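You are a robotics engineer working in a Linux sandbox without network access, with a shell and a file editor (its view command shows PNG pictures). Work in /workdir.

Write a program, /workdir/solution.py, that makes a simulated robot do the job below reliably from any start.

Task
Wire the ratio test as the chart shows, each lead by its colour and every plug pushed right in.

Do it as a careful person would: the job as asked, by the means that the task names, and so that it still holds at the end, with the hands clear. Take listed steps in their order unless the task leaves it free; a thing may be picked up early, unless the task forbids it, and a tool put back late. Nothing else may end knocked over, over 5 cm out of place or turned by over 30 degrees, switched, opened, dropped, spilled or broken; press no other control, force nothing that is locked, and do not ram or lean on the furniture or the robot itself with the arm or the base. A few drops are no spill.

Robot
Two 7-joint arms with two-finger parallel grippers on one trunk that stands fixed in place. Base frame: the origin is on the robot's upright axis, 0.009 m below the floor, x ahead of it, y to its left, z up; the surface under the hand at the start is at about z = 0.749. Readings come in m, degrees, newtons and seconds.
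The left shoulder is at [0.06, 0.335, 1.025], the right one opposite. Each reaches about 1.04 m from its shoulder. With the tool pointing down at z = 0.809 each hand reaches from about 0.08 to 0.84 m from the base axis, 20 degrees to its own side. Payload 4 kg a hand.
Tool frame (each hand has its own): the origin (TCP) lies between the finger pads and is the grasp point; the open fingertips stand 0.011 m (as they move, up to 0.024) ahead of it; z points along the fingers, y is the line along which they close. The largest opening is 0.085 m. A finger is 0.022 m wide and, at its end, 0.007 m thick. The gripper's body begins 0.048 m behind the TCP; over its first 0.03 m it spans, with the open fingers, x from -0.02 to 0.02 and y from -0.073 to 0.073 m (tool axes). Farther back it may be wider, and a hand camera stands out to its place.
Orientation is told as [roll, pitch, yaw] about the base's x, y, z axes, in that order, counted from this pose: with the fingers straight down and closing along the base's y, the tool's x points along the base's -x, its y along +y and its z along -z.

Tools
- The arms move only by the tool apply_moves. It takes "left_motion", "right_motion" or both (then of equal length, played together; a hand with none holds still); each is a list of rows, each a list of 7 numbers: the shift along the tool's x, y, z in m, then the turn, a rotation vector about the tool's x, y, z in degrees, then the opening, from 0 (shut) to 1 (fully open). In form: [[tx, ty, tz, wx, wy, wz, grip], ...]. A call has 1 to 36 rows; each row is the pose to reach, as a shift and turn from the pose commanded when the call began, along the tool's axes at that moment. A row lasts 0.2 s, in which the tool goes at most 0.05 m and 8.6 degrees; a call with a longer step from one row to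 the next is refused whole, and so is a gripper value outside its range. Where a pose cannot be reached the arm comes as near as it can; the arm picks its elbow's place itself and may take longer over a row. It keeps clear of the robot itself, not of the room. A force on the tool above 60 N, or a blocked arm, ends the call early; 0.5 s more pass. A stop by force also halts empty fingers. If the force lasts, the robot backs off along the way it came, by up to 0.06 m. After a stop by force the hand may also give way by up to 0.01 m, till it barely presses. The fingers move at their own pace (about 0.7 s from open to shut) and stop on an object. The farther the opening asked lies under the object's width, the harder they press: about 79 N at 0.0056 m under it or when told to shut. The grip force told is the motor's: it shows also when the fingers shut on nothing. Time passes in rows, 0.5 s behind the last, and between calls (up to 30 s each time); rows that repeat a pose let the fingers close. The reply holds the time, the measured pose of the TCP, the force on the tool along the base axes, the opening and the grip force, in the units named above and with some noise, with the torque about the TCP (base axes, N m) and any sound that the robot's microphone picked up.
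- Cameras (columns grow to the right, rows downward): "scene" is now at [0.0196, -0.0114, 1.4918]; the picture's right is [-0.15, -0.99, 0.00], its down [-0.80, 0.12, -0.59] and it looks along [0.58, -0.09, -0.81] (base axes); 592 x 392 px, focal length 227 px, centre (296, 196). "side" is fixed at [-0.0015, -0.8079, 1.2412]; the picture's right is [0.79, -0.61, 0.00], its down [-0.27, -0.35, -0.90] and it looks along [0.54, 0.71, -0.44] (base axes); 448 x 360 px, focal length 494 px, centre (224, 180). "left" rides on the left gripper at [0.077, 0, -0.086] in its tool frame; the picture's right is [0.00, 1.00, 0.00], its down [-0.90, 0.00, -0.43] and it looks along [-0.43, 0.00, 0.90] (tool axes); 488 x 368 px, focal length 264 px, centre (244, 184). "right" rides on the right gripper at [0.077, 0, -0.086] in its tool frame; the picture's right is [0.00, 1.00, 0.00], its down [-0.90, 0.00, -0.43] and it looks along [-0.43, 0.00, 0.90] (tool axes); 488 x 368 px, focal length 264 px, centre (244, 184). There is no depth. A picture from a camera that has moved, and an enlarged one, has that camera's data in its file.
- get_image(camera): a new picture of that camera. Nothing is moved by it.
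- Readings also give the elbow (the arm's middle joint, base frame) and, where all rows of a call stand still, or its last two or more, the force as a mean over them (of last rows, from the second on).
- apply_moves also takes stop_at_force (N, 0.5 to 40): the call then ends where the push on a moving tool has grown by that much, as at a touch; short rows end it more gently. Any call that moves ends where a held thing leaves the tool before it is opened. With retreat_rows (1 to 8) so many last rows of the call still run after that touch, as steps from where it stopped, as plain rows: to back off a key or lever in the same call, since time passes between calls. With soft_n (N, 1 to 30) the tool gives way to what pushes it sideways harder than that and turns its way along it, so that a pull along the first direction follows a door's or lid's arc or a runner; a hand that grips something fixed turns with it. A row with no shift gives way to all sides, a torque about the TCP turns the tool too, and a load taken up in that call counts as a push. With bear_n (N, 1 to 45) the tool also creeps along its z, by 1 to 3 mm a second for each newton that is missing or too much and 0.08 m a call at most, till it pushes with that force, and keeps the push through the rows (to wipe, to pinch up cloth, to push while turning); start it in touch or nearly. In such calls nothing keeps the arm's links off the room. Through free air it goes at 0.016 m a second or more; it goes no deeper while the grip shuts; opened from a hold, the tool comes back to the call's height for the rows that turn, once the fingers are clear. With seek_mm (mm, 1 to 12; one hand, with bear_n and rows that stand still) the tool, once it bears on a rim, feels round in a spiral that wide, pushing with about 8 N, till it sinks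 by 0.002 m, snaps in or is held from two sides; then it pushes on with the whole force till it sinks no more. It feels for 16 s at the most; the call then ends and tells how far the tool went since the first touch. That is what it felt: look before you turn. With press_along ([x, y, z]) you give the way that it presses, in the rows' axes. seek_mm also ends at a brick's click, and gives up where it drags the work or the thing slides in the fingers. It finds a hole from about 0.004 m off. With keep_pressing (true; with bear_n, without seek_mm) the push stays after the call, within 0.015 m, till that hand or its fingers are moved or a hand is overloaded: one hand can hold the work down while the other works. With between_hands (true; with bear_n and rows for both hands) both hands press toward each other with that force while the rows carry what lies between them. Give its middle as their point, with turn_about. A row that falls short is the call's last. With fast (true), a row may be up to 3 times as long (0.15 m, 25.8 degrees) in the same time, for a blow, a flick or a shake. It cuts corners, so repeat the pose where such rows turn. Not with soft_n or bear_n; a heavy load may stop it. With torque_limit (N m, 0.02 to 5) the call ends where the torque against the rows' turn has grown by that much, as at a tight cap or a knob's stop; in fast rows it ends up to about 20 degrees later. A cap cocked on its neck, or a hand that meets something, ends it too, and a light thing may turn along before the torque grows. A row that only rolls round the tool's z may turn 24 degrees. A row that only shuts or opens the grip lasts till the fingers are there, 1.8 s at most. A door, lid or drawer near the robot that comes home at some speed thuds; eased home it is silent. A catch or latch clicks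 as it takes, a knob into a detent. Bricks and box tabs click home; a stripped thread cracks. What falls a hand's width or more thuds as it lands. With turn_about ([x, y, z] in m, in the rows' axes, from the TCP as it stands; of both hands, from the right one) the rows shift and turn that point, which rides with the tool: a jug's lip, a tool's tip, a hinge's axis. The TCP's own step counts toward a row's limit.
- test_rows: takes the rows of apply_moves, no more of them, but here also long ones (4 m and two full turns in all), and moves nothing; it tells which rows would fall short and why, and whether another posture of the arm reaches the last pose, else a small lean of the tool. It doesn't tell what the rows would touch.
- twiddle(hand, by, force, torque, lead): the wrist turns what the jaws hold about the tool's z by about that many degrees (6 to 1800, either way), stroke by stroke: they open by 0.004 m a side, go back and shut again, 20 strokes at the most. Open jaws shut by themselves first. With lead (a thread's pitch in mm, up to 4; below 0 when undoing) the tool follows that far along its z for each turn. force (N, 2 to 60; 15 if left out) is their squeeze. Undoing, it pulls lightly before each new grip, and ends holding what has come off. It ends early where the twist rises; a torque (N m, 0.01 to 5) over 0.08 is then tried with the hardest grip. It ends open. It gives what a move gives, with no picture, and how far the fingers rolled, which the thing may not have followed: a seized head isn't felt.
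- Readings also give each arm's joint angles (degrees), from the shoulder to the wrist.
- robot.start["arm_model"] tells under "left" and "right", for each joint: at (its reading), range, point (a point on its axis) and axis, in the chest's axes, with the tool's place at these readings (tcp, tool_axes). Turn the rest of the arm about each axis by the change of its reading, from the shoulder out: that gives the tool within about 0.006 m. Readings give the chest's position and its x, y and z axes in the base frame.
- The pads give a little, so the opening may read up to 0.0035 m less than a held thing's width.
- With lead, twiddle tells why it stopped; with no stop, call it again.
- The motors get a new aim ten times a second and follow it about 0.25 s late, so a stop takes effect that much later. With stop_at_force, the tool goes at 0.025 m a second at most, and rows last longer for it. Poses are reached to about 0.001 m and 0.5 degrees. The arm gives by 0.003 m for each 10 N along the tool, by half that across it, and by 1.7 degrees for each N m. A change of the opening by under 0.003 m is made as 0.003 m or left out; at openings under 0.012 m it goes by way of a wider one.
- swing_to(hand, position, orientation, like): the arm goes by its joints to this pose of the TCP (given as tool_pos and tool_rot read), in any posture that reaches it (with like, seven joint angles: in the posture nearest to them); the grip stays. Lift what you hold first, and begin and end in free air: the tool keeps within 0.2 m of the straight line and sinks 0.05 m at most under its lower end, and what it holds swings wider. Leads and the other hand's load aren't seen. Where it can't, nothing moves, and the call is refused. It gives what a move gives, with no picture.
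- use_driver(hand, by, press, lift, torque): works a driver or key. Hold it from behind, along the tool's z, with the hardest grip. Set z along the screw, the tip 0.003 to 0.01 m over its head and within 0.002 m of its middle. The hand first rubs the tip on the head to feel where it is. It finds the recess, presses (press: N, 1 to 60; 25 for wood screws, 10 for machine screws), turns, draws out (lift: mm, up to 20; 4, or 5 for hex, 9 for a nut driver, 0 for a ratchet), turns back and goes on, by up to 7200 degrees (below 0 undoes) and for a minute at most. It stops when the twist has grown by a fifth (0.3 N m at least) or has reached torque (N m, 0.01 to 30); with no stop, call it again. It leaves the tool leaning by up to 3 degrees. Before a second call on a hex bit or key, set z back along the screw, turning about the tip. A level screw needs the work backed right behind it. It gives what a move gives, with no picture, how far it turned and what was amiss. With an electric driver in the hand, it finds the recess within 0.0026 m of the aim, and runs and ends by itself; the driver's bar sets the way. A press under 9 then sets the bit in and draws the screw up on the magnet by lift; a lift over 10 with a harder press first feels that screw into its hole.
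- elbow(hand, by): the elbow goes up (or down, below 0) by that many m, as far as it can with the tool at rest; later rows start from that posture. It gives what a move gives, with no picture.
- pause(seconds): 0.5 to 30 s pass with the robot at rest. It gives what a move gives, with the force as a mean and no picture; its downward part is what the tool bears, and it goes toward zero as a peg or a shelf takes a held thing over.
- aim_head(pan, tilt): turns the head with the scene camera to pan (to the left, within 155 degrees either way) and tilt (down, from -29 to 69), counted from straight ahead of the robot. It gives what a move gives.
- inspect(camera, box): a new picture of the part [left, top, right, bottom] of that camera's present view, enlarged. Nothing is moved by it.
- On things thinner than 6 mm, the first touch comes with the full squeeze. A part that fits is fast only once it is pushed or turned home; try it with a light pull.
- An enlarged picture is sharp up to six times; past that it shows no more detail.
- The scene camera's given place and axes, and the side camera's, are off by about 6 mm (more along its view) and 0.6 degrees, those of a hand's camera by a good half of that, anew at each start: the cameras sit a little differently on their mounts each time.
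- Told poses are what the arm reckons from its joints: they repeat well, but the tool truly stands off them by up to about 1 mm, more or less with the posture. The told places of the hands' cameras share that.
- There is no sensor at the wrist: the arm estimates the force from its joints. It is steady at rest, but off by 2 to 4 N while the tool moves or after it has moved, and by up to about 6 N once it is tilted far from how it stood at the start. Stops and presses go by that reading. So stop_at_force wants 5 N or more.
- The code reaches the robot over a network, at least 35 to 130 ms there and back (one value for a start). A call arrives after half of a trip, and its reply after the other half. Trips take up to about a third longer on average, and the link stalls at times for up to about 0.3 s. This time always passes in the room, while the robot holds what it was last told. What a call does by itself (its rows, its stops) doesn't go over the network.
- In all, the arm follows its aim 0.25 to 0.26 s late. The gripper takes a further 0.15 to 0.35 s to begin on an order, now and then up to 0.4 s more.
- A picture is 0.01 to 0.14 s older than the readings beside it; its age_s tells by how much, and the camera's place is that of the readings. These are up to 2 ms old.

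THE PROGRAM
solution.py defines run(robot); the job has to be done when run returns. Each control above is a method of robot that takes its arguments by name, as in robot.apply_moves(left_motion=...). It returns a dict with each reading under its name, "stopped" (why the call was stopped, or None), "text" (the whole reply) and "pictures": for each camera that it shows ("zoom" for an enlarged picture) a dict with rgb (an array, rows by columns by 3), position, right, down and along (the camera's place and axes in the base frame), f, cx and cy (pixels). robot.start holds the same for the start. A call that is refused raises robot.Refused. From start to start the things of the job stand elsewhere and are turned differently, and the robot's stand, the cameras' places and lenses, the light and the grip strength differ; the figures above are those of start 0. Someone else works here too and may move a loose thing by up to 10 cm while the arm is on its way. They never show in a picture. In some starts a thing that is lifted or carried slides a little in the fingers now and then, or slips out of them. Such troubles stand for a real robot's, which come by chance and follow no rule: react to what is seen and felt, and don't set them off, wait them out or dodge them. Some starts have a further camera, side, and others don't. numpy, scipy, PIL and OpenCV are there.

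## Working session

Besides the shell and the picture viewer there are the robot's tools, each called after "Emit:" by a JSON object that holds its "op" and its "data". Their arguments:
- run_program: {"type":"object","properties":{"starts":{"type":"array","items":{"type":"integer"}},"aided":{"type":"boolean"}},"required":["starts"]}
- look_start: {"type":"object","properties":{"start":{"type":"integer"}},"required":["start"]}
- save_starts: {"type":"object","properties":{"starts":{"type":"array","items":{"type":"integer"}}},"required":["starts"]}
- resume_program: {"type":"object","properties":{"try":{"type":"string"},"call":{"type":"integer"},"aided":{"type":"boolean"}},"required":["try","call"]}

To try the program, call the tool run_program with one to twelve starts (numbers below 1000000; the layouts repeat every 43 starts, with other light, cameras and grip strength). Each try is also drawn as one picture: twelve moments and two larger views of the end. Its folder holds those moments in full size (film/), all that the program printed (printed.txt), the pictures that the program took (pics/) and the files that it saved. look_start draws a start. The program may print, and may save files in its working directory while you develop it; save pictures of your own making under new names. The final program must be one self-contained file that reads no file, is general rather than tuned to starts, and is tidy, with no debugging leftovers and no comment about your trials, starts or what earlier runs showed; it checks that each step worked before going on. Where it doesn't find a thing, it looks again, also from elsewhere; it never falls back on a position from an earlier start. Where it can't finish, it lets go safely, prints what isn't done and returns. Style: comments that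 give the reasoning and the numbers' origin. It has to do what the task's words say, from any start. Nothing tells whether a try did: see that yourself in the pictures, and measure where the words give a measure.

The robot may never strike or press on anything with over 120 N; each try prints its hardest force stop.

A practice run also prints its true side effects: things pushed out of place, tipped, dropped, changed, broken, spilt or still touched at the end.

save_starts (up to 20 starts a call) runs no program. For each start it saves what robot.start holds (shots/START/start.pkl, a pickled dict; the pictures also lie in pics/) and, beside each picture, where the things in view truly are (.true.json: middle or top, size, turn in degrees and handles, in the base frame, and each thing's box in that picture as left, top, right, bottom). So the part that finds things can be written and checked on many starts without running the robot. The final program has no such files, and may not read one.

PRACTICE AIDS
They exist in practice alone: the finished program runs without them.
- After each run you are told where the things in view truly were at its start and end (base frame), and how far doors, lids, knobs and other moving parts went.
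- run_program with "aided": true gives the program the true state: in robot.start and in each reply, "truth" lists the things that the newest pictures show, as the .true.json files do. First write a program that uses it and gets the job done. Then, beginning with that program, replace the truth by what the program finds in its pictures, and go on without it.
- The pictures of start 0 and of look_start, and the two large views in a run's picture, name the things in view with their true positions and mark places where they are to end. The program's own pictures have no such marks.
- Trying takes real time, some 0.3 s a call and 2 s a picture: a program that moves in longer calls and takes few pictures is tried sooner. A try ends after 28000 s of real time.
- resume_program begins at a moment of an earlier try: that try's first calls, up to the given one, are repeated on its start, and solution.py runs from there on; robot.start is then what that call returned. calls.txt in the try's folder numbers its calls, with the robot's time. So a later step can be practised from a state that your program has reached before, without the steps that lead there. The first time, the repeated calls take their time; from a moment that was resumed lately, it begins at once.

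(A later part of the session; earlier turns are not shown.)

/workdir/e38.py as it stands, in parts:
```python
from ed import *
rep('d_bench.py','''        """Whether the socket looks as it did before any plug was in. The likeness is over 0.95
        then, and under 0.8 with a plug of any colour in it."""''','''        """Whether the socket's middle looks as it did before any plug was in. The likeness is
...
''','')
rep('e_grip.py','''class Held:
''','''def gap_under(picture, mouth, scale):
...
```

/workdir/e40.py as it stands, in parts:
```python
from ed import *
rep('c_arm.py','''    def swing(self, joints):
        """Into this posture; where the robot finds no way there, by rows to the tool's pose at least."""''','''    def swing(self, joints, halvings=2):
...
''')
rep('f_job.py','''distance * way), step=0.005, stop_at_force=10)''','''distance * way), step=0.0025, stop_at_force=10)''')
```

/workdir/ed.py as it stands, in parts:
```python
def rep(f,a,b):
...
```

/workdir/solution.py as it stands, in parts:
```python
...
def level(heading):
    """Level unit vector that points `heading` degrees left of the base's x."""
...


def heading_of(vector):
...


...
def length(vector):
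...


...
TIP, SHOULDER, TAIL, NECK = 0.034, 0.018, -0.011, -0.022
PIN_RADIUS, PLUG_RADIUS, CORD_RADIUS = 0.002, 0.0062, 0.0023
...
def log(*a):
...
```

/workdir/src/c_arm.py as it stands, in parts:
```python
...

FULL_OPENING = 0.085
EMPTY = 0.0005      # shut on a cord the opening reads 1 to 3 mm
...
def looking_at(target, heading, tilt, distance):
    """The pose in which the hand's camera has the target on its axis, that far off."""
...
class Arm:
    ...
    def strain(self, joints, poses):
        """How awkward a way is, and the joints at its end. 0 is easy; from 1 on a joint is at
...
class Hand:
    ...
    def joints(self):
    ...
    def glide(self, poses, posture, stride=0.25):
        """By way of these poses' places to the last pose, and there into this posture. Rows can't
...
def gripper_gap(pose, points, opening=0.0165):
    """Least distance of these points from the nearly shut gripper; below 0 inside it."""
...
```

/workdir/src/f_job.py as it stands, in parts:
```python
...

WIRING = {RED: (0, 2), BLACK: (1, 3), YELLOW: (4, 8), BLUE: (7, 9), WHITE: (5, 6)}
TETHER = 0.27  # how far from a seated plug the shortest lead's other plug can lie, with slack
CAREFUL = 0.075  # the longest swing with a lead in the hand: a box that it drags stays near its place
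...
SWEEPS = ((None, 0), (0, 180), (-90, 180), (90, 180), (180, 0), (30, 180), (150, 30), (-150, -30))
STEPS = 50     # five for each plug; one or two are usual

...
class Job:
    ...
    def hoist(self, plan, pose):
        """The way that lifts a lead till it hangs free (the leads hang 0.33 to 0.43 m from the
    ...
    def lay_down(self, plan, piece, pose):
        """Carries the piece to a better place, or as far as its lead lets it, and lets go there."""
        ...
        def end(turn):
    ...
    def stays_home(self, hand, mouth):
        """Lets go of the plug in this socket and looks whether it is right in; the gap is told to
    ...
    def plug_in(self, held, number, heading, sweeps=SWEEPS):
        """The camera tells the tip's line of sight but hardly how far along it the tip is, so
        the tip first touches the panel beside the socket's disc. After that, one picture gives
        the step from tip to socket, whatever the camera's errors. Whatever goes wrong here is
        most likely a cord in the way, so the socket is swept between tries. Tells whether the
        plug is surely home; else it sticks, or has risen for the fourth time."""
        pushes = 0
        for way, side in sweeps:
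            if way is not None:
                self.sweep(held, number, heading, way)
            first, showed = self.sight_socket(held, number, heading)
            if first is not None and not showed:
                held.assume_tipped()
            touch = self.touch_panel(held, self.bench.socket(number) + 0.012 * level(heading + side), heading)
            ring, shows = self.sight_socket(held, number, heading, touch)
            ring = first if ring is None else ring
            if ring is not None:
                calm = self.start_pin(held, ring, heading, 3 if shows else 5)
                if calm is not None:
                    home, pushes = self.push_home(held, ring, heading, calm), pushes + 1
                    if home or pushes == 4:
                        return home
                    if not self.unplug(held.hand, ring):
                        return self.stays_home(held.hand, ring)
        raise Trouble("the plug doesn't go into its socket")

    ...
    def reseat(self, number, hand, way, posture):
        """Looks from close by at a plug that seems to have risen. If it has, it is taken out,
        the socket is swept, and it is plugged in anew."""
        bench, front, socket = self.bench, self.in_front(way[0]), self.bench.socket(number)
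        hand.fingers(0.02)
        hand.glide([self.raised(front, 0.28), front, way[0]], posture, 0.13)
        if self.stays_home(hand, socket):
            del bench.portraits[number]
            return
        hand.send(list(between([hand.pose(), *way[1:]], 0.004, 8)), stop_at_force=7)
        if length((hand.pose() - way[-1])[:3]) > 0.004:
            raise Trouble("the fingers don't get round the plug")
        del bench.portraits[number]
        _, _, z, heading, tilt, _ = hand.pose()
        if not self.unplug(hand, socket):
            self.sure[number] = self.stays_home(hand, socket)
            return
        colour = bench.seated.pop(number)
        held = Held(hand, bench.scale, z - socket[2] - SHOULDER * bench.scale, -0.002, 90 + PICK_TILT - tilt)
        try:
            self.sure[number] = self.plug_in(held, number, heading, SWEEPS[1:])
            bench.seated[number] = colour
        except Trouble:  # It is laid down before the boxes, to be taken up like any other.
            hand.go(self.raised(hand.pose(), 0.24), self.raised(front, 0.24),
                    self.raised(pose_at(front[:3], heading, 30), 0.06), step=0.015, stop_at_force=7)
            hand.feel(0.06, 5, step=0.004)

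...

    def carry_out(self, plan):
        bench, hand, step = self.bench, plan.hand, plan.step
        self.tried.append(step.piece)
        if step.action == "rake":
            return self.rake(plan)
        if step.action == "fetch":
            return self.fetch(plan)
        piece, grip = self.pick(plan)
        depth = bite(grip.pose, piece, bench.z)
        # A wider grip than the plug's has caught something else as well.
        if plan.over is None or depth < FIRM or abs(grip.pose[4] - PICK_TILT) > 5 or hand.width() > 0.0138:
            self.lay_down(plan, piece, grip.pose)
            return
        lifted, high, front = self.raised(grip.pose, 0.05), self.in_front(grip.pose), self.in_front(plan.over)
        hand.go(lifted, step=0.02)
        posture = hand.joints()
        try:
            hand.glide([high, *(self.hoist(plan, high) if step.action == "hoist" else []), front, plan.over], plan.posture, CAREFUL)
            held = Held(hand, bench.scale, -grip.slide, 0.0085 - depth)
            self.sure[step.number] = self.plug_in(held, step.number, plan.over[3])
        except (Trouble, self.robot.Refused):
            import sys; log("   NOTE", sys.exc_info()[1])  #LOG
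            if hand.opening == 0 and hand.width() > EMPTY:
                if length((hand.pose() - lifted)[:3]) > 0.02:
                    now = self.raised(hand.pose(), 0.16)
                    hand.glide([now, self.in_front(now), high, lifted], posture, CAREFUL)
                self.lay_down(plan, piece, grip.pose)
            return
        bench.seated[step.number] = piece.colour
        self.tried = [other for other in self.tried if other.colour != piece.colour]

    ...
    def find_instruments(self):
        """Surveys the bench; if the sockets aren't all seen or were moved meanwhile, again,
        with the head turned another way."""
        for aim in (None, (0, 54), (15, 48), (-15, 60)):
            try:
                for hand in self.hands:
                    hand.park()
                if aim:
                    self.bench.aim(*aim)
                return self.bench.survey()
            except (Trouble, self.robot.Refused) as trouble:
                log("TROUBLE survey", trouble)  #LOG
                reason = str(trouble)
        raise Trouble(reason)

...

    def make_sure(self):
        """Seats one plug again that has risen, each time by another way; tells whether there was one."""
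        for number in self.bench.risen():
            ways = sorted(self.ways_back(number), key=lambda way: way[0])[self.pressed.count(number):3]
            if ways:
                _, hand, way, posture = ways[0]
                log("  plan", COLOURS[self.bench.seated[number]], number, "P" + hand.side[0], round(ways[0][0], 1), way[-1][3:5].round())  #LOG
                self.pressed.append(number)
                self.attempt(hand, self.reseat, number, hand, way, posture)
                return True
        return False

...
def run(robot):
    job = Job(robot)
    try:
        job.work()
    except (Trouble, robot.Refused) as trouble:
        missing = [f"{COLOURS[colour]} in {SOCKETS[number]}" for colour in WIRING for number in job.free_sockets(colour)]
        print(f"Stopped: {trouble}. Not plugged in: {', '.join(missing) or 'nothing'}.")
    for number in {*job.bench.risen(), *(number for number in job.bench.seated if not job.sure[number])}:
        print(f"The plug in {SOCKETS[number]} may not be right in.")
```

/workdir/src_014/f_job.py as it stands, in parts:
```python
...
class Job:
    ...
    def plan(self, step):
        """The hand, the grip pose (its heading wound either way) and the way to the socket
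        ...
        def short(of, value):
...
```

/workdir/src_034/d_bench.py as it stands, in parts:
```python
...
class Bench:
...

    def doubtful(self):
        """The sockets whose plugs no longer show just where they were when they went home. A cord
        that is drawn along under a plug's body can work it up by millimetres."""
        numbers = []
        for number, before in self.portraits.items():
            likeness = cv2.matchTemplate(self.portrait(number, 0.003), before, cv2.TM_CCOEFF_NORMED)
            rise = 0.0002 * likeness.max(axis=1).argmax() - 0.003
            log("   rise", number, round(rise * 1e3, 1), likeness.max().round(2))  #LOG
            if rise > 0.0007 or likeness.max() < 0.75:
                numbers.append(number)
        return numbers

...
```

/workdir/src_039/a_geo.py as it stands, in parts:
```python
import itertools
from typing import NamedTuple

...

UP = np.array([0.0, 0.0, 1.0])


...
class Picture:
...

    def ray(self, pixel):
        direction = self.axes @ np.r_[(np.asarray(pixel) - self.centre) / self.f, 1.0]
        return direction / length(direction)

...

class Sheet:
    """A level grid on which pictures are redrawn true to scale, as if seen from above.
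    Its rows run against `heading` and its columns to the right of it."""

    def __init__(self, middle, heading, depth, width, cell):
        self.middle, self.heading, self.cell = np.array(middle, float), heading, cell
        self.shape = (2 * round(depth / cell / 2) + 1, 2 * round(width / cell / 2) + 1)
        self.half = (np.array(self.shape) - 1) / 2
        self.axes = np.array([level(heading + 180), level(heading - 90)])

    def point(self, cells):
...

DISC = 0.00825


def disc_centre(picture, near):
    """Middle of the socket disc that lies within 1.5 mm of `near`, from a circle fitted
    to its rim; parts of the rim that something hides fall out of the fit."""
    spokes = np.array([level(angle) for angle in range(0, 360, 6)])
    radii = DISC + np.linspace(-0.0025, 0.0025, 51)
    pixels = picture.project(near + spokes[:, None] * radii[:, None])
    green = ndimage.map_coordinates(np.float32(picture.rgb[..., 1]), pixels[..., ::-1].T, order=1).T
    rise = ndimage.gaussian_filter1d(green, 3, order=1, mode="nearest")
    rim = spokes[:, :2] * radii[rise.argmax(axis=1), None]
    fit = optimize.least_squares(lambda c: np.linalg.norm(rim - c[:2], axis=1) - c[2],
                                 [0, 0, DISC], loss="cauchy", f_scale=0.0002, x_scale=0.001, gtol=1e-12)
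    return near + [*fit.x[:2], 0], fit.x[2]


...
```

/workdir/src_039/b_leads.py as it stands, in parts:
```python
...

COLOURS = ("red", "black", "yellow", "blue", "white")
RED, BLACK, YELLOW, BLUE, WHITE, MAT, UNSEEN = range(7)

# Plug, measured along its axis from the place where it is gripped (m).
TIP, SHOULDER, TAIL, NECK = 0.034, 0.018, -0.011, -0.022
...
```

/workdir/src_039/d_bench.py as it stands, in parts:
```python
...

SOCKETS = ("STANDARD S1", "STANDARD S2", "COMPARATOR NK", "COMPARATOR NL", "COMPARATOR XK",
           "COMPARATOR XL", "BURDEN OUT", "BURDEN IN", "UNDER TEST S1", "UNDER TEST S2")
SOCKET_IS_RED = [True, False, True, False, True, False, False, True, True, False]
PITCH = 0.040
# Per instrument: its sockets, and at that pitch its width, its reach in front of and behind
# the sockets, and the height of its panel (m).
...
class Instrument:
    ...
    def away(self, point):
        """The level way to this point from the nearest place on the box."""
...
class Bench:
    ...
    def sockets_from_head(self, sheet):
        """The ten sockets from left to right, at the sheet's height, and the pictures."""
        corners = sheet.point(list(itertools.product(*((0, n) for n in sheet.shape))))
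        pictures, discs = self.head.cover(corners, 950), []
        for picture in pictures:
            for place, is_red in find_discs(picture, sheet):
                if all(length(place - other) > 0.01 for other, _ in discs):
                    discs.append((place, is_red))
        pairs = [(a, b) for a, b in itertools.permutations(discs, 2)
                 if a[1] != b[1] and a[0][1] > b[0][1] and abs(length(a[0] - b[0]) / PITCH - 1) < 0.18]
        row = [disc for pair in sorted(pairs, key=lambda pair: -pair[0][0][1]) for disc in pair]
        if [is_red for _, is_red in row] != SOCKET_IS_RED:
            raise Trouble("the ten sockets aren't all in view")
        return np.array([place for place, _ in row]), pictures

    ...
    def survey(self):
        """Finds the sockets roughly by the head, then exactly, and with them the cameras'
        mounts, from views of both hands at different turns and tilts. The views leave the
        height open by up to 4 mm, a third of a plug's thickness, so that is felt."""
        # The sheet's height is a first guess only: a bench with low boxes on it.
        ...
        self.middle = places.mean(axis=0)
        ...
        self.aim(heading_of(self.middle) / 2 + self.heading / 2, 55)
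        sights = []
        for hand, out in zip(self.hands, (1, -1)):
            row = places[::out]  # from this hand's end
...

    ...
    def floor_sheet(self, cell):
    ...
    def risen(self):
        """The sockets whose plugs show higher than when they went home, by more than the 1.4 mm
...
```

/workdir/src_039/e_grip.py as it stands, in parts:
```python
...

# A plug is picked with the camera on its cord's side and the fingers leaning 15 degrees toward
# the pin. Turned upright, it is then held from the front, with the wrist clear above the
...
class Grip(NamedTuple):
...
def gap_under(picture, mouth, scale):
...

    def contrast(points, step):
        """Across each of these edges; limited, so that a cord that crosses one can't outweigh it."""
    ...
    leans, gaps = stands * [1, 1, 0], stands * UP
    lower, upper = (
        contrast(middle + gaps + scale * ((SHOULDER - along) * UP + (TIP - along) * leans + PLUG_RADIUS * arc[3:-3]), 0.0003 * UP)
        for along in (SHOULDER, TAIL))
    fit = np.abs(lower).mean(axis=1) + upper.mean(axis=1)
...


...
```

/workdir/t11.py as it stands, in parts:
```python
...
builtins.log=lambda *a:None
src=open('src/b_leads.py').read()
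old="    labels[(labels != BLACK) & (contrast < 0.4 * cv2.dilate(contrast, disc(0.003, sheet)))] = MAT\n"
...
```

View /workdir/runs/039_start72/film.png

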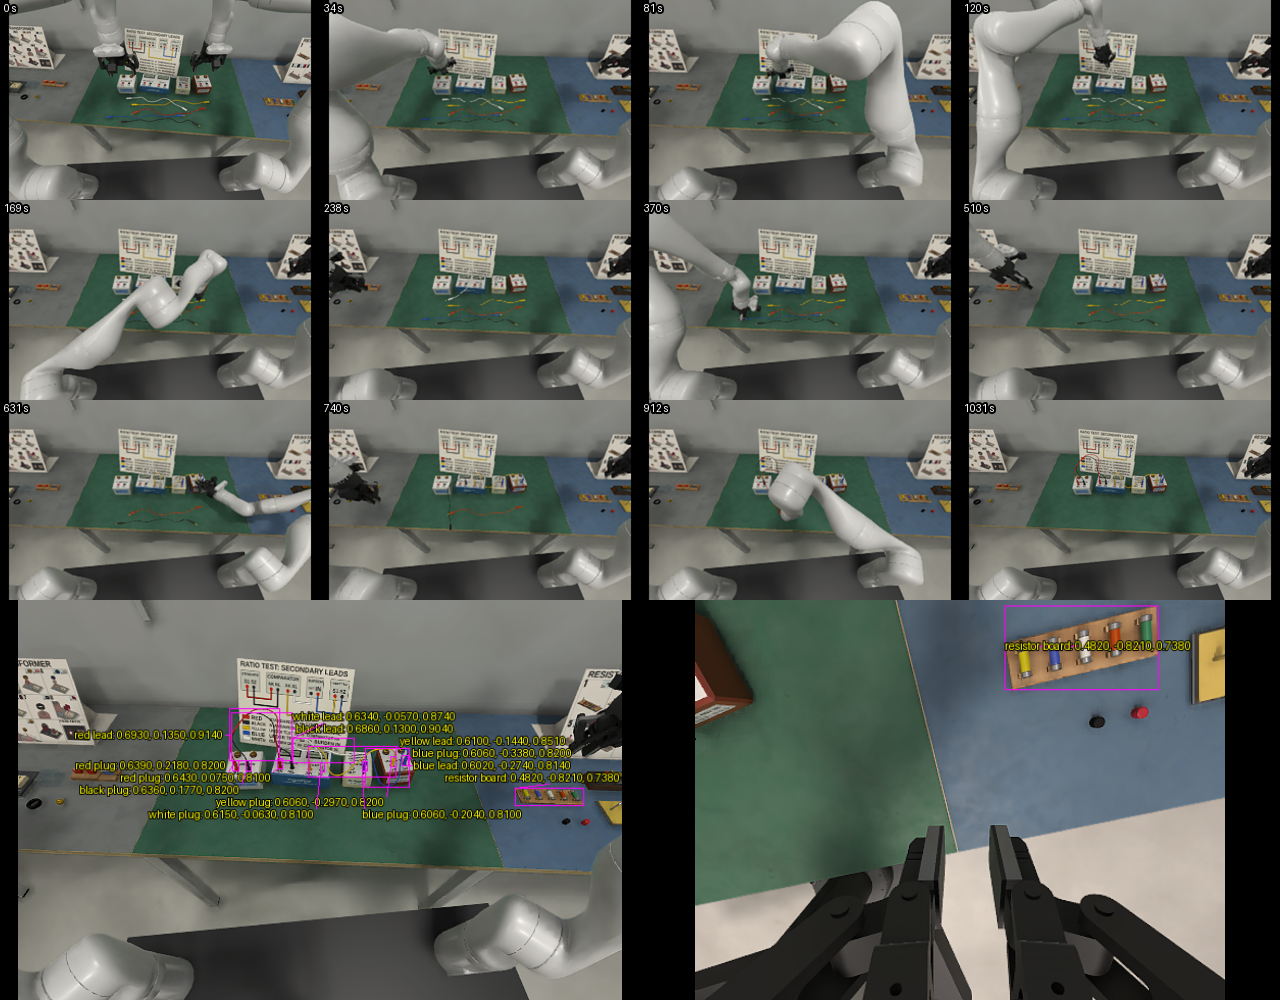

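```bash
cd /workdir && cat > e41.py <<'E'
from ed import *
rep('a_geo.py','''import itertools
from typing''','''"""Wires the ratio test: five leads with banana plugs go into the ten sockets of four instruments.

The sockets are surveyed first, which also calibrates the cameras. From then on the head looks at
the bench before every step, and the cheapest useful step is done: a plug is put in, or else laid,
pulled or raked to where it can be taken. So a plug that slips, or a thing that someone moves, needs
no plan of its own. A plug counts as right in when it has snapped and, let go, shows no gap under it.

Lengths are in metres and in the base frame, angles in degrees, joints in radians. The sizes of
plugs and boxes are their proportions in close pictures, for sockets at a pitch of 40 mm; the survey
measures the pitch that scales them. Costs only rank choices; 1 is about as bad as fingers that
stay 1 mm above the mat.
"""
import itertools
from typing''')
rep('a_geo.py','''UP = np.array([0.0, 0.0, 1.0])
''','''# ======== Geometry and pictures

UP = np.array([0.0, 0.0, 1.0])
DISC = 0.00825  # radius of the red or black disc round a socket
''')
rep('a_geo.py','''DISC = 0.00825


def disc_centre''','def disc_centre')
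rep('b_leads.py','''COLOURS = (''','''# ======== Leads on the mat

COLOURS = (''')
rep('b_leads.py','''# Plug, measured along its axis from the place where it is gripped (m).''','''# Along a plug, from the place where it is gripped: the pin's tip, the body's two ends, the sleeve's end.''')
rep('c_arm.py','''FULL_OPENING = 0.085''','''# ======== Arms, hands and cameras

FULL_OPENING = 0.085''')
rep('d_bench.py','''SOCKETS = (''','''# ======== The bench

# The sockets are numbered from left to right, as the chart draws them.
SOCKETS = (''')
rep('d_bench.py','''PITCH = 0.040
''','''PITCH = 0.040  # between the two sockets of a pair
''')
rep('d_bench.py','''[disc for pair in sorted(pairs, key=lambda pair: -pair[0][0][1]) for disc in pair]''','''[socket for pair in sorted(pairs, key=lambda pair: -pair[0][0][1]) for socket in pair]''')
rep('e_grip.py','''# A plug is picked with''','''# ======== Gripping, and the plug in the hand

# A plug is picked with''')
rep('f_job.py','''WIRING = {''','''# ======== The job

# The chart: which two sockets each lead joins.
WIRING = {''')
rep('f_job.py','''STEPS = 50     # five for each plug; one or two are usual''','''STEPS = 50  # five for each plug, which may have to be freed and laid down before it can go in''')
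rep('f_job.py','''                self.lay_down(plan, piece, grip.pose)
            return
        bench.seated''','''                self.lay_down(plan, piece, grip.pose)
            raise
        bench.seated''')
rep('f_job.py','''    def carry_out(self, plan):
''','''    def carry_out(self, plan):
        """Does a step. A plug that can't be put in is carried back and laid down on the mat."""
''')
rep('f_job.py','''        except (Trouble, self.robot.Refused):
            import sys; log("TROUBLE", sys.exc_info()[1])  #LOG
            pass
''','''        except (Trouble, self.robot.Refused) as trouble:
            log("TROUBLE", trouble)  #LOG
            print(f"Looking again: {trouble}.")
''')
rep('f_job.py','''        if self.stays_home(hand, socket):
            del bench.portraits[number]
            return
''','''        self.sure[number] = self.stays_home(hand, socket)
        if self.sure[number]:
            del bench.portraits[number]
            return
''')
rep('f_job.py','''        """Looks from close by at a plug that seems to have risen. If it has, it is taken out,
        the socket is swept, and it is plugged in anew."""''','''        """Looks from close by at a plug that may not be right in. If it isn't, it is taken out,
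        the socket is swept, and it is plugged in anew."""''')
rep('f_job.py','''    def make_sure(self):
        """Seats one plug again that has risen, each time by another way; tells whether there was one."""
        for number in self.bench.risen():''','''    def doubtful(self):
        """The sockets whose plugs weren't seen to be right in, or have risen since."""
        return sorted({*self.bench.risen(), *(number for number in self.bench.seated if not self.sure[number])})

    def make_sure(self):
        """Goes back to one doubtful plug, each time by another way; tells whether there was one."""
        for number in self.doubtful():''')
rep('f_job.py','''    for number in {*job.bench.risen(), *(number for number in job.bench.seated if not job.sure[number])}:''','''    for number in job.doubtful():''')
rep('f_job.py','''Tells whether the
        plug is surely home; else it sticks, or has risen for the fourth time."""''','''Tells whether the
        plug is right in; one that sticks part way, or rises after four pushes, is left standing."""''')
E
python3 e41.py && python3 build.py final && awk 'length>120{print FNR": "$0}' solution.py; python3 -m pyflakes solution.py 2>&1 | head; grep -n "log(\|dump(\|spy(\|mark(" solution.py | grep -v "np.log"
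```

```text
1982 lines
706:     wide = np.interp(behind, [0, 0.035, 0.047, 0.091], np.r_[opening / 2 + np.array([0.0078, 0.015, 0.031]), 0.061 + opening / 6])
923:             for first, last, turn, tilt in ((0, 3, 50, 25), (0, 3, 0, 45), (5, 9, -15, 60), (2, 6, -55, 30), (0, 2, -50, 40)):
982:         pose = looking_at(self.middle - 0.11 * level(self.heading) + 0.19 * out * level(self.heading + 90), self.heading, 10, 0.28)
994:         above = [picture for hand, out in zip(self.hands, (1, -1)) if by_hands for picture in self.from_above(hand, out)]
1001:         self.sheet, self.pictures, self.first_pictures = self.floor_sheet(0.001), pictures, self.first_pictures or pictures
1058:             if length(box.away(place)) < 0.035 and (place - box.origin) @ ahead < 0.03 and abs(level(heading) @ level(heading_of(place))) > 0.65:
1154:                 and all(max(length(box.away(tip)), tip[2] - box.origin[2]) > 0.003 for box in bench.instruments for tip in tips))
1226:         contrast(middle + gaps + scale * ((SHOULDER - along) * UP + (TIP - along) * leans + PLUG_RADIUS * arc[3:-3]), 0.0003 * UP)
1381:         plugs = sorted(sorted(plugs, key=self.doubt)[:len(free)], key=lambda plug: -plug.place @ level(bench.heading + 90))
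1481:             blockers = {other for other in range(len(SOCKETS)) if turn and gripper_gap(wide, bench.plug_shell(other)) < 0.002}
1566:         options = [(grip.cost + 3 * other.aloft + 50 * short(0.6, other.score) + 100 * length(other.place - piece.place),
1621:         return sum((short(np.linalg.norm((places - anchor)[:, :2], axis=1), max(reach, length((piece.place - anchor)[:2])))
1733:                 if gripper_gap(pose, obstacles) > 0.001 and hand.arm.strain(hand.joints(), [hand.pose(), pose])[0] < 0.95:
1892:             hand.glide([high, *(self.hoist(plan, high) if step.action == "hoist" else []), front, plan.over], plan.posture, CAREFUL)
1978:         missing = [f"{COLOURS[colour]} in {SOCKETS[number]}" for colour in WIRING for number in job.free_sockets(colour)]
python3.13: No module named pyflakes
```

```bash
cd /workdir && cat > e42.py <<'E'
from ed import *
rep('c_arm.py','''    wide = np.interp(behind, [0, 0.035, 0.047, 0.091], np.r_''','''    wide = np.interp(behind, [0, 0.035, 0.047, 0.091],
                     np.r_''')
rep('d_bench.py','''        sights = []
        for hand, out''','''        # Each view aims at the sockets from `first` to `last`, with a turn and a tilt of the hand.
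        sights, views = [], ((0, 3, 50, 25), (0, 3, 0, 45), (5, 9, -15, 60), (2, 6, -55, 30), (0, 2, -50, 40))
        for hand, out''')
rep('d_bench.py','''tilt in ((0, 3, 50, 25), (0, 3, 0, 45), (5, 9, -15, 60), (2, 6, -55, 30), (0, 2, -50, 40)):''','''tilt in views:''')
rep('d_bench.py','''        pose = looking_at(self.middle - 0.11 * level(self.heading) + 0.19 * out * level(self.heading + 90), self.heading, 10, 0.28)''',
'''        target = self.middle - 0.11 * level(self.heading) + 0.19 * out * level(self.heading + 90)
        pose = looking_at(target, self.heading, 10, 0.28)''')
rep('d_bench.py','''if by_hands for picture''','''if by_hands
                 for picture''')
rep('d_bench.py','''        self.sheet, self.pictures, self.first_pictures = self.floor_sheet(0.001), pictures, self.first_pictures or pictures''',
'''        self.pictures, self.first_pictures = pictures, self.first_pictures or pictures
        self.sheet = self.floor_sheet(0.001)''')
rep('d_bench.py','''            if length(box.away(place)) < 0.035 and (place - box.origin) @ ahead < 0.03 and abs(level(heading) @ level(heading_of(place))) > 0.65:''',
'''            if (length(box.away(place)) < 0.035 and (place - box.origin) @ ahead < 0.03
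                    and abs(level(heading) @ level(heading_of(place))) > 0.65):''')
rep('e_grip.py','''> 0.003 for box in bench.instruments for tip in tips))''','''> 0.003
                        for box in bench.instruments for tip in tips))''')
rep('e_grip.py','''    lower, upper = (
        contrast(middle + gaps + scale * ((SHOULDER - along) * UP + (TIP - along) * leans + PLUG_RADIUS * arc[3:-3]), 0.0003 * UP)
        for along in (SHOULDER, TAIL))''','''    edges = [(SHOULDER - along) * UP + (TIP - along) * leans + PLUG_RADIUS * arc[3:-3] for along in (SHOULDER, TAIL)]
    lower, upper = (contrast(middle + gaps + scale * edge, 0.0003 * UP) for edge in edges)''')
rep('f_job.py','''        plugs = sorted(sorted(plugs, key=self.doubt)[:len(free)], key=lambda plug: -plug.place @ level(bench.heading + 90))''',
'''        plugs = sorted(plugs, key=self.doubt)[:len(free)]
        plugs.sort(key=lambda plug: -plug.place @ level(bench.heading + 90))  # from left to right, like the sockets''')
rep('f_job.py','''range(len(SOCKETS)) if turn and gripper_gap''','''range(len(SOCKETS))
                        if turn and gripper_gap''')
rep('f_job.py','''50 * short(0.6, other.score) + 100 * length(other.place - piece.place),
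                    other, grip) for other, grip in options if grip is not None]''','''50 * short(0.6, other.score)
                    + 100 * length(other.place - piece.place), other, grip)
                   for other, grip in options if grip is not None]''')
rep('f_job.py','''axis=1), max(reach, length((piece.place''','''axis=1),
                          max(reach, length((piece.place''')
rep('f_job.py','''                if gripper_gap(pose, obstacles) > 0.001 and hand.arm.strain(hand.joints(), [hand.pose(), pose])[0] < 0.95:''',
'''                if (gripper_gap(pose, obstacles) > 0.001
                        and hand.arm.strain(hand.joints(), [hand.pose(), pose])[0] < 0.95):''')
rep('f_job.py','''            hand.glide([high, *(self.hoist(plan, high) if step.action == "hoist" else []), front, plan.over], plan.posture, CAREFUL)''',
'''            detour = self.hoist(plan, high) if step.action == "hoist" else []
            hand.glide([high, *detour, front, plan.over], plan.posture, CAREFUL)''')
rep('f_job.py','''{SOCKETS[number]}" for colour in WIRING''','''{SOCKETS[number]}"
                   for colour in WIRING''')
E
python3 e42.py && python3 build.py final && awk 'length>120{print FNR": "$0}' solution.py; python3 - <<'E'
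import ast,re,collections
t=open('/workdir/solution.py').read(); tree=ast.parse(t)
loads=collections.Counter(n.id for n in ast.walk(tree) if isinstance(n,ast.Name) and isinstance(n.ctx,ast.Load))
attrs=collections.Counter(n.attr for n in ast.walk(tree) if isinstance(n,ast.Attribute) and isinstance(n.ctx,ast.Load))
for n in ast.walk(tree):
    if isinstance(n,(ast.FunctionDef,ast.ClassDef)) and not loads[n.name] and not attrs[n.name] and n.name not in('__init__','run'): print('unused def',n.name)
    if isinstance(n,ast.Attribute) and isinstance(n.ctx,ast.Store) and not attrs[n.attr]: print('unused attr',n.attr)
    if isinstance(n,ast.alias) and not loads[n.asname or n.name]: print('unused import',n.name)
    if isinstance(n,ast.FunctionDef):
        l={m.id for m in ast.walk(n) if isinstance(m,ast.Name) and isinstance(m.ctx,ast.Load)}
        s={m.id for m in ast.walk(n) if isinstance(m,ast.Name) and isinstance(m.ctx,ast.Store)}|{a.arg for a in n.args.args}
        if s-l-{'_','self'}: print(n.name,s-l-{'_','self'})
for n in tree.body:
    if isinstance(n,ast.Assign):
        for m in ast.walk(n.targets[0]):
            if isinstance(m,ast.Name) and not loads[m.id]: print('unused const',m.id)
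print(re.findall(r'\n{4,}',t))
E
grep -n "print(" solution.py | grep -v pattern; cp -r src src_042; cp solution.py final_042.py
```

```text
1995 lines
unused def on_level
[]
1945:            print(f"Looking again: {trouble}.")
1992:        print(f"Stopped: {trouble}. Not plugged in: {', '.join(missing) or 'nothing'}.")
1994:        print(f"The plug in {SOCKETS[number]} may not be right in.")
```

```bash
cd /workdir && grep -n "\.ray(\|on_level" src/*.py | cut -c1-100; python3 - <<'E'
t=open('/workdir/src/a_geo.py').read()
a=t.index('\n    def ray(self'); b=t.index('\n\nclass Sheet')
open('/workdir/src/a_geo.py','w').write(t[:a]+t[b:])
E
sed -n '/^class Picture/,/^class Sheet/p' src/a_geo.py | tail -7; python3 build.py
```

```text
src/a_geo.py:74:    def on_level(self, pixel, z):
src/a_geo.py:75:        ray = self.ray(pixel)

    def project(self, points):
        local = (np.asarray(points) - self.position) @ self.axes
        return self.centre + self.f * local[..., :2] / np.maximum(local[..., 2:], 1e-3)


class Sheet:
2086 lines
```

Emit:
{"op": "run_program", "data": {"starts": [87,88,89,90,91,92,93,114,106,97]}}

```text
start 87: the program ran to its end; ended at 1236 s after 884 calls; force stops 0; side effects: none; picture: runs/042_start87/film.png
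truly, at the start (base frame, m): red lead middle [0.403, -0.06, 0.74]; red plug middle [0.481, 0.153, 0.742], turned -115.0 degrees; red plug middle [0.334, -0.277, 0.74], turned -18.0 degrees; black lead middle [0.445, 0.115, 0.737]; black plug middle [0.539, 0.322, 0.74], turned 156.0 degrees; black plug middle [0.355, -0.094, 0.74], turned -24.0 degrees; yellow lead middle [0.51, -0.125, 0.74]; yellow plug middle [0.472, 0.103, 0.74], turned 7.0 degrees; yellow plug middle [0.465, -0.349, 0.74], turned 142.0 degrees; blue lead middle [0.437, 0.051, 0.74]; blue plug middle [0.48, 0.264, 0.74], turned -22.0 degrees; blue plug middle [0.432, -0.17, 0.74], turned -165.0 degrees; white lead middle [0.506, -0.037, 0.739]; white plug middle [0.545, 0.167, 0.74], turned -12.0 degrees; white plug middle [0.458, -0.238, 0.74], turned 167.0 degrees; burden box middle [0.603, -0.159, 0.768], turned -90.0 degrees
truly, at the end (base frame, m): red lead middle [0.621, 0.137, 0.845]; red plug middle [0.631, 0.26, 0.826], turned 82.0 degrees; red plug middle [0.607, 0.104, 0.816], turned -165.0 degrees; black lead middle [0.612, 0.117, 0.937]; black plug middle [0.622, 0.219, 0.826], turned -52.0 degrees; black plug middle [0.597, 0.063, 0.816], turned -127.0 degrees; yellow lead middle [0.582, -0.148, 0.851]; yellow plug middle [0.589, -0.289, 0.826], turned -47.0 degrees; yellow plug middle [0.582, 0.004, 0.816], turned 122.0 degrees; blue lead middle [0.577, -0.21, 0.837]; blue plug middle [0.577, -0.18, 0.816], turned -52.0 degrees; blue plug middle [0.578, -0.329, 0.826], turned -117.0 degrees; white lead middle [0.585, -0.128, 0.84]; white plug middle [0.573, -0.037, 0.816], turned 114.0 degrees; white plug middle [0.577, -0.139, 0.816], turned 144.0 degrees; resistor board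 middle [0.429, -0.796, 0.741], turned -100.0 degrees
Looking again: the pin didn't find the panel.
steps 14 again []

start 88: the program ran to its end; ended at 1068 s after 778 calls; force stops 0; side effects: none; picture: runs/042_start88/film.png
truly, at the start (base frame, m): red lead middle [0.486, -0.111, 0.745]; red plug middle [0.48, 0.104, 0.747], turned -177.0 degrees; red plug middle [0.405, -0.303, 0.747], turned 151.0 degrees; black lead middle [0.402, -0.071, 0.743]; black plug middle [0.445, 0.143, 0.747], turned -177.0 degrees; black plug middle [0.324, -0.277, 0.747], turned -17.0 degrees; yellow lead middle [0.495, -0.109, 0.743]; yellow plug middle [0.526, 0.108, 0.747], turned -141.0 degrees; yellow plug middle [0.425, -0.332, 0.747], turned -9.0 degrees; blue lead middle [0.437, -0.092, 0.743]; blue plug middle [0.468, 0.119, 0.747], turned -15.0 degrees; blue plug middle [0.363, -0.285, 0.747], turned 152.0 degrees; white lead middle [0.535, -0.136, 0.743]; white plug middle [0.582, 0.031, 0.747], turned -137.0 degrees; white plug middle [0.536, -0.306, 0.747], turned -133.0 degrees; transformer under test middle [0.589, -0.413, 0.791], turned -102.0 degrees
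truly, at the end (base frame, m): red lead middle [0.691, 0.044, 0.843]; red plug middle [0.701, 0.147, 0.83], turned -142.0 degrees; red plug middle [0.653, 0.002, 0.82], turned 157.0 degrees; black lead middle [0.741, 0.015, 0.886]; black plug middle [0.712, 0.108, 0.83], turned -51.0 degrees; black plug middle [0.645, -0.038, 0.821], turned -164.0 degrees; yellow lead middle [0.609, -0.212, 0.86]; yellow plug middle [0.569, -0.388, 0.83], turned -156.0 degrees; yellow plug middle [0.633, -0.097, 0.82], turned 147.0 degrees; blue lead middle [0.638, -0.389, 0.91]; blue plug middle [0.605, -0.288, 0.82], turned -16.0 degrees; blue plug middle [0.56, -0.428, 0.83], turned -130.0 degrees; white lead middle [0.635, -0.139, 0.871]; white plug middle [0.616, -0.249, 0.821], turned -99.0 degrees; white plug middle [0.625, -0.136, 0.821], turned -169.0 degrees; transformer under test middle [0.589, -0.413, 0.791], turned -102.0 degrees
steps 12 again []

start 89: the program ran to its end; ended at 1210 s after 880 calls; force stops 0; side effects: none; picture: runs/042_start89/film.png
truly, at the start (base frame, m): red lead middle [0.455, -0.107, 0.735]; red plug middle [0.426, 0.102, 0.737], turned 179.0 degrees; red plug middle [0.436, -0.305, 0.737], turned -35.0 degrees; black lead middle [0.313, -0.107, 0.734]; black plug middle [0.392, 0.103, 0.737], turned -25.0 degrees; black plug middle [0.261, -0.309, 0.737], turned -162.0 degrees; yellow lead middle [0.433, -0.085, 0.734]; yellow plug middle [0.536, 0.138, 0.737], turned -19.0 degrees; yellow plug middle [0.389, -0.306, 0.737], turned -154.0 degrees; blue lead middle [0.355, -0.004, 0.733]; blue plug middle [0.408, 0.207, 0.737], turned 172.0 degrees; blue plug middle [0.332, -0.224, 0.737], turned -4.0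 degrees; white lead middle [0.475, -0.015, 0.733]; white plug middle [0.53, 0.164, 0.737], turned 154.0 degrees; white plug middle [0.444, -0.204, 0.737], turned -45.0 degrees; standard transformer middle [0.622, 0.149, 0.782], turned -105.0 degrees
truly, at the end (base frame, m): red lead middle [0.624, 0.148, 0.859]; red plug middle [0.603, 0.175, 0.821], turned -48.0 degrees; red plug middle [0.602, 0.03, 0.812], turned 64.0 degrees; black lead middle [0.596, 0.073, 0.815]; black plug middle [0.593, 0.135, 0.822], turned -148.0 degrees; black plug middle [0.594, -0.011, 0.812], turned 173.0 degrees; yellow lead middle [0.537, -0.241, 0.857]; yellow plug middle [0.585, -0.071, 0.812], turned 67.0 degrees; yellow plug middle [0.513, -0.342, 0.822], turned 151.0 degrees; blue lead middle [0.573, -0.36, 0.847]; blue plug middle [0.523, -0.248, 0.812], turned -47.0 degrees; blue plug middle [0.504, -0.382, 0.821], turned 178.0 degrees; white lead middle [0.606, -0.198, 0.868]; white plug middle [0.578, -0.112, 0.812], turned -80.0 degrees; white plug middle [0.53, -0.208, 0.812], turned 167.0 degrees; transformer under test middle [0.533, -0.368, 0.782], turned -103.0 degrees
Looking again: stopped (right hand): the held thing left the tool; the commanded pose is now the measured one.
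steps 15 again []

start 90: the program ran to its end; ended at 1037 s after 736 calls; force stops 0; side effects: none; picture: runs/042_start90/film.png
truly, at the start (base frame, m): red lead middle [0.585, -0.015, 0.744]; red plug middle [0.68, 0.19, 0.748], turned -37.0 degrees; red plug middle [0.535, -0.237, 0.748], turned -9.0 degrees; black lead middle [0.376, -0.036, 0.744]; black plug middle [0.422, 0.161, 0.748], turned -34.0 degrees; black plug middle [0.319, -0.229, 0.748], turned -31.0 degrees; yellow lead middle [0.476, -0.062, 0.744]; yellow plug middle [0.538, 0.174, 0.748], turned -15.0 degrees; yellow plug middle [0.401, -0.287, 0.748], turned -178.0 degrees; blue lead middle [0.449, 0.086, 0.744]; blue plug middle [0.486, 0.31, 0.748], turned -9.0 degrees; blue plug middle [0.411, -0.138, 0.748], turned -10.0 degrees; white lead middle [0.529, -0.138, 0.744]; white plug middle [0.576, 0.062, 0.748], turned -12.0 degrees; white plug middle [0.466, -0.332, 0.748], turned 164.0 degrees; burden box middle [0.609, -0.22, 0.776], turned -104.0 degrees
truly, at the end (base frame, m): red lead middle [0.751, 0.06, 0.922]; red plug middle [0.731, 0.169, 0.834], turned 8.0 degrees; red plug middle [0.686, 0.028, 0.824], turned 94.0 degrees; black lead middle [0.718, 0.011, 0.927]; black plug middle [0.72, 0.129, 0.834], turned -35.0 degrees; black plug middle [0.671, -0.011, 0.824], turned 137.0 degrees; yellow lead middle [0.606, -0.209, 0.854]; yellow plug middle [0.65, -0.069, 0.824], turned -1.0 degrees; yellow plug middle [0.571, -0.348, 0.834], turned 159.0 degrees; blue lead middle [0.586, -0.274, 0.852]; blue plug middle [0.579, -0.234, 0.824], turned -57.0 degrees; blue plug middle [0.557, -0.387, 0.834], turned 19.0 degrees; white lead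 middle [0.668, -0.187, 0.887]; white plug middle [0.635, -0.108, 0.824], turned -86.0 degrees; white plug middle [0.589, -0.194, 0.824], turned 141.0 degrees; resistor board middle [0.395, -0.848, 0.749], turned -105.0 degrees
Looking again: stopped (left hand): the held thing left the tool; the commanded pose is now the measured one.
steps 12 again []

start 91: the program ran to its end; ended at 1092 s after 789 calls; force stops 0; side effects: none; picture: runs/042_start91/film.png
truly, at the start (base frame, m): red lead middle [0.398, -0.111, 0.745]; red plug middle [0.416, 0.113, 0.748], turned -3.0 degrees; red plug middle [0.384, -0.337, 0.748], turned -4.0 degrees; black lead middle [0.334, -0.034, 0.744]; black plug middle [0.346, 0.165, 0.748], turned -47.0 degrees; black plug middle [0.303, -0.232, 0.748], turned -39.0 degrees; yellow lead middle [0.456, -0.124, 0.744]; yellow plug middle [0.454, 0.121, 0.748], turned -174.0 degrees; yellow plug middle [0.45, -0.364, 0.748], turned -11.0 degrees; blue lead middle [0.389, -0.015, 0.745]; blue plug middle [0.418, 0.208, 0.748], turned -11.0 degrees; blue plug middle [0.368, -0.239, 0.748], turned 175.0 degrees; white lead middle [0.484, -0.034, 0.744]; white plug middle [0.505, 0.172, 0.748], turned -6.0 degrees; white plug middle [0.462, -0.241, 0.748], turned -6.0 degrees; transformer under test middle [0.556, -0.363, 0.793], turned -91.0 degrees
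truly, at the end (base frame, m): red lead middle [0.673, 0.116, 0.864]; red plug middle [0.614, 0.2, 0.833], turned 27.0 degrees; red plug middle [0.592, 0.043, 0.824], turned -127.0 degrees; black lead middle [0.652, 0.077, 0.925]; black plug middle [0.611, 0.158, 0.834], turned -55.0 degrees; black plug middle [0.583, 0.003, 0.824], turned -171.0 degrees; yellow lead middle [0.57, -0.214, 0.851]; yellow plug middle [0.569, -0.058, 0.824], turned -34.0 degrees; yellow plug middle [0.53, -0.342, 0.834], turned 159.0 degrees; blue lead middle [0.606, -0.356, 0.9]; blue plug middle [0.579, -0.239, 0.824], turned -52.0 degrees; blue plug middle [0.529, -0.383, 0.833], turned -162.0 degrees; white lead middle [0.576, -0.099, 0.851]; white plug middle [0.559, -0.098, 0.824], turned 8.0 degrees; white plug middle [0.591, -0.199, 0.823], turned 57.0 degrees; rating plate middle [0.626, 0.649, 0.759], turned -95.0 degrees
steps 12 again []

start 92: the program ran to its end; ended at 999 s after 708 calls; force stops 0; side effects: none; picture: runs/042_start92/film.png
truly, at the start (base frame, m): red lead middle [0.486, 0.046, 0.74]; red plug middle [0.469, 0.261, 0.744], turned -174.0 degrees; red plug middle [0.482, -0.165, 0.744], turned -10.0 degrees; black lead middle [0.374, 0.031, 0.738]; black plug middle [0.366, 0.211, 0.744], turned 142.0 degrees; black plug middle [0.422, -0.165, 0.744], turned -6.0 degrees; yellow lead middle [0.506, 0.032, 0.74]; yellow plug middle [0.508, 0.264, 0.744], turned -172.0 degrees; yellow plug middle [0.533, -0.195, 0.744], turned -157.0 degrees; blue lead middle [0.415, 0.071, 0.74]; blue plug middle [0.379, 0.268, 0.744], turned -143.0 degrees; blue plug middle [0.443, -0.144, 0.744], turned 5.0 degrees; white lead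 middle [0.53, 0.077, 0.74]; white plug middle [0.535, 0.274, 0.744], turned -2.0 degrees; white plug middle [0.59, -0.111, 0.744], turned 14.0 degrees; transformer under test middle [0.663, -0.216, 0.789], turned -86.0 degrees
truly, at the end (base frame, m): red lead middle [0.593, 0.222, 0.824]; red plug middle [0.617, 0.317, 0.83], turned 11.0 degrees; red plug middle [0.621, 0.168, 0.82], turned -149.0 degrees; black lead middle [0.619, 0.225, 0.826]; black plug middle [0.622, 0.276, 0.83], turned -12.0 degrees; black plug middle [0.629, 0.127, 0.82], turned -153.0 degrees; yellow lead middle [0.659, -0.053, 0.859]; yellow plug middle [0.641, 0.066, 0.82], turned 25.0 degrees; yellow plug middle [0.635, -0.197, 0.83], turned -162.0 degrees; blue lead middle [0.664, -0.121, 0.85]; blue plug middle [0.655, -0.108, 0.82], turned -19.0 degrees; blue plug middle [0.638, -0.239, 0.83], turned 101.0 degrees; white lead middle [0.721, -0.009, 0.876]; white plug middle [0.65, 0.025, 0.82], turned -78.0 degrees; white plug middle [0.657, -0.066, 0.821], turned -161.0 degrees; rating plate middle [0.608, 0.789, 0.755], turned -87.0 degrees
steps 13 again []

start 93: the program ran to its end; ended at 2140 s after 1359 calls; force stops 0; side effects: none; picture: runs/042_start93/film.png
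truly, at the start (base frame, m): red lead middle [0.493, -0.034, 0.743]; red plug middle [0.416, 0.177, 0.75], turned 155.0 degrees; red plug middle [0.547, -0.254, 0.746], turned 13.0 degrees; black lead middle [0.45, 0.067, 0.742]; black plug middle [0.444, 0.292, 0.746], turned 1.0 degrees; black plug middle [0.456, -0.159, 0.746], turned 1.0 degrees; yellow lead middle [0.573, 0.027, 0.742]; yellow plug middle [0.563, 0.272, 0.746], turned 2.0 degrees; yellow plug middle [0.583, -0.219, 0.746], turned 2.0 degrees; blue lead middle [0.421, 0.1, 0.743]; blue plug middle [0.317, 0.283, 0.746], turned 28.0 degrees; blue plug middle [0.491, -0.11, 0.746], turned 15.0 degrees; white lead middle [0.539, 0.025, 0.743]; white plug middle [0.548, 0.214, 0.746], turned -174.0 degrees; white plug middle [0.621, -0.143, 0.746], turned 35.0 degrees; transformer under test middle [0.718, -0.195, 0.789], turned -86.0 degrees
truly, at the end (base frame, m): red lead middle [0.64, 0.24, 0.84]; red plug middle [0.619, 0.329, 0.827], turned -127.0 degrees; red plug middle [0.614, 0.191, 0.818], turned 180.0 degrees; black lead middle [0.698, 0.204, 0.868]; black plug middle [0.635, 0.293, 0.827], turned 5.0 degrees; black plug middle [0.617, 0.152, 0.818], turned -157.0 degrees; yellow lead middle [0.709, -0.031, 0.901]; yellow plug middle [0.692, -0.177, 0.827], turned -2.0 degrees; yellow plug middle [0.621, 0.094, 0.818], turned -141.0 degrees; blue lead middle [0.742, -0.111, 0.896]; blue plug middle [0.685, -0.081, 0.818], turned 37.0 degrees; blue plug middle [0.695, -0.217, 0.827], turned 163.0 degrees; white lead middle [0.647, 0.062, 0.876]; white plug middle [0.674, -0.043, 0.818], turned -28.0 degrees; white plug middle [0.624, 0.054, 0.818], turned -146.0 degrees; rating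 plate middle [0.508, 0.802, 0.759], turned -79.0 degrees
steps 39 again []

start 114: the program ran to its end; ended at 1165 s after 806 calls; force stops 0; side effects: none; picture: runs/042_start114/film.png
truly, at the start (base frame, m): red lead middle [0.393, 0.133, 0.738]; red plug middle [0.407, 0.358, 0.74], turned 176.0 degrees; red plug middle [0.38, -0.092, 0.74], turned -6.0 degrees; black lead middle [0.314, 0.133, 0.738]; black plug middle [0.373, 0.348, 0.74], turned -12.0 degrees; black plug middle [0.338, -0.058, 0.741], turned -45.0 degrees; yellow lead middle [0.402, 0.021, 0.739]; yellow plug middle [0.387, 0.258, 0.741], turned -173.0 degrees; yellow plug middle [0.354, -0.191, 0.74], turned -52.0 degrees; blue lead middle [0.269, 0.012, 0.737]; blue plug middle [0.27, 0.226, 0.74], turned -20.0 degrees; blue plug middle [0.263, -0.183, 0.74], turned -142.0 degrees; white lead middle [0.433, 0.061, 0.739]; white plug middle [0.43, 0.247, 0.74], turned 162.0 degrees; white plug middle [0.487, -0.113, 0.74], turned 5.0 degrees; standard transformer middle [0.574, 0.287, 0.783], turned -73.0 degrees
truly, at the end (base frame, m): red lead middle [0.512, 0.28, 0.832]; red plug middle [0.546, 0.298, 0.822], turned 23.0 degrees; red plug middle [0.504, 0.164, 0.811], turned 38.0 degrees; black lead middle [0.586, 0.222, 0.879]; black plug middle [0.557, 0.261, 0.821], turned -171.0 degrees; black plug middle [0.504, 0.125, 0.811], turned -159.0 degrees; yellow lead middle [0.55, -0.077, 0.863]; yellow plug middle [0.504, 0.067, 0.812], turned -23.0 degrees; yellow plug middle [0.555, -0.196, 0.82], turned -134.0 degrees; blue lead middle [0.541, -0.184, 0.812]; blue plug middle [0.549, -0.108, 0.811], turned 5.0 degrees; blue plug middle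 [0.556, -0.235, 0.821], turned -148.0 degrees; white lead middle [0.521, 0.022, 0.836]; white plug middle [0.503, 0.028, 0.811], turned -14.0 degrees; white plug middle [0.542, -0.07, 0.811], turned 74.0 degrees; resistor board middle [0.512, -0.745, 0.742], turned -89.0 degrees
steps 13 again [5]

start 106: the program ran to its end; ended at 1106 s after 771 calls; force stops 0; side effects: none; picture: runs/042_start106/film.png
truly, at the start (base frame, m): red lead middle [0.379, 0.153, 0.749]; red plug middle [0.382, 0.376, 0.752], turned 179.0 degrees; red plug middle [0.359, -0.067, 0.752], turned -11.0 degrees; black lead middle [0.238, 0.023, 0.74]; black plug middle [0.275, 0.222, 0.752], turned -166.0 degrees; black plug middle [0.292, -0.134, 0.752], turned 82.0 degrees; yellow lead middle [0.396, 0.004, 0.749]; yellow plug middle [0.395, 0.247, 0.752], turned 9.0 degrees; yellow plug middle [0.398, -0.242, 0.752], turned -179.0 degrees; blue lead middle [0.329, 0.083, 0.748]; blue plug middle [0.304, 0.297, 0.752], turned 16.0 degrees; blue plug middle [0.333, -0.105, 0.752], turned -122.0 degrees; white lead middle [0.419, -0.013, 0.75]; white plug middle [0.442, 0.189, 0.752], turned -1.0 degrees; white plug middle [0.43, -0.186, 0.752], turned -90.0 degrees; transformer under test middle [0.535, -0.18, 0.795], turned -93.0 degrees
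truly, at the end (base frame, m): red lead middle [0.542, 0.247, 0.853]; red plug middle [0.532, 0.356, 0.834], turned 59.0 degrees; red plug middle [0.536, 0.208, 0.824], turned -140.0 degrees; black lead middle [0.538, 0.296, 0.868]; black plug middle [0.546, 0.319, 0.833], turned 41.0 degrees; black plug middle [0.531, 0.169, 0.824], turned -141.0 degrees; yellow lead middle [0.53, -0.045, 0.853]; yellow plug middle [0.523, 0.111, 0.824], turned 164.0 degrees; yellow plug middle [0.512, -0.159, 0.833], turned 157.0 degrees; blue lead middle [0.563, -0.148, 0.858]; blue plug middle [0.549, -0.057, 0.824], turned 21.0 degrees; blue plug middle [0.51, -0.199, 0.834], turned 175.0 degrees; white lead middle [0.557, 0.029, 0.847]; white plug middle [0.518, 0.071, 0.824], turned 115.0 degrees; white plug middle [0.548, -0.017, 0.824], turned 174.0 degrees; resistor board middle [0.533, -0.706, 0.753], turned -87.0 degrees
steps 13 again []

start 97: the program ran to its end; ended at 961 s after 705 calls; force stops 0; side effects: none; picture: runs/042_start97/film.png
truly, at the start (base frame, m): red lead middle [0.451, -0.128, 0.75]; red plug middle [0.392, 0.078, 0.752], turned 12.0 degrees; red plug middle [0.502, -0.304, 0.752], turned -109.0 degrees; black lead middle [0.351, 0.008, 0.749]; black plug middle [0.325, 0.219, 0.752], turned -159.0 degrees; black plug middle [0.404, -0.207, 0.752], turned 18.0 degrees; yellow lead middle [0.452, -0.015, 0.749]; yellow plug middle [0.451, 0.219, 0.752], turned -17.0 degrees; yellow plug middle [0.507, -0.237, 0.753], turned 18.0 degrees; blue lead middle [0.36, -0.022, 0.748]; blue plug middle [0.374, 0.199, 0.752], turned -7.0 degrees; blue plug middle [0.35, -0.217, 0.752], turned -128.0 degrees; white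 lead middle [0.471, 0.065, 0.748]; white plug middle [0.397, 0.249, 0.752], turned 17.0 degrees; white plug middle [0.506, -0.124, 0.752], turned -10.0 degrees; transformer under test middle [0.648, -0.274, 0.797], turned -79.0 degrees
truly, at the end (base frame, m): red lead middle [0.548, 0.216, 0.858]; red plug middle [0.552, 0.28, 0.837], turned 16.0 degrees; red plug middle [0.568, 0.118, 0.827], turned -166.0 degrees; black lead middle [0.628, 0.165, 0.912]; black plug middle [0.561, 0.239, 0.837], turned -49.0 degrees; black plug middle [0.572, 0.078, 0.827], turned -142.0 degrees; yellow lead middle [0.59, -0.085, 0.849]; yellow plug middle [0.578, 0.017, 0.827], turned 155.0 degrees; yellow plug middle [0.619, -0.258, 0.837], turned -77.0 degrees; blue lead middle [0.608, -0.273, 0.855]; blue plug middle [0.627, -0.299, 0.837], turned -18.0 degrees; blue plug middle [0.649, -0.153, 0.827], turned 166.0 degrees; white lead middle [0.676, -0.063, 0.897]; white plug middle [0.582, -0.024, 0.827], turned -3.0 degrees; white plug middle [0.649, -0.112, 0.827], turned -137.0 degrees; rating plate middle [0.55, 0.728, 0.765], turned -87.0 degrees
steps 11 again []
```

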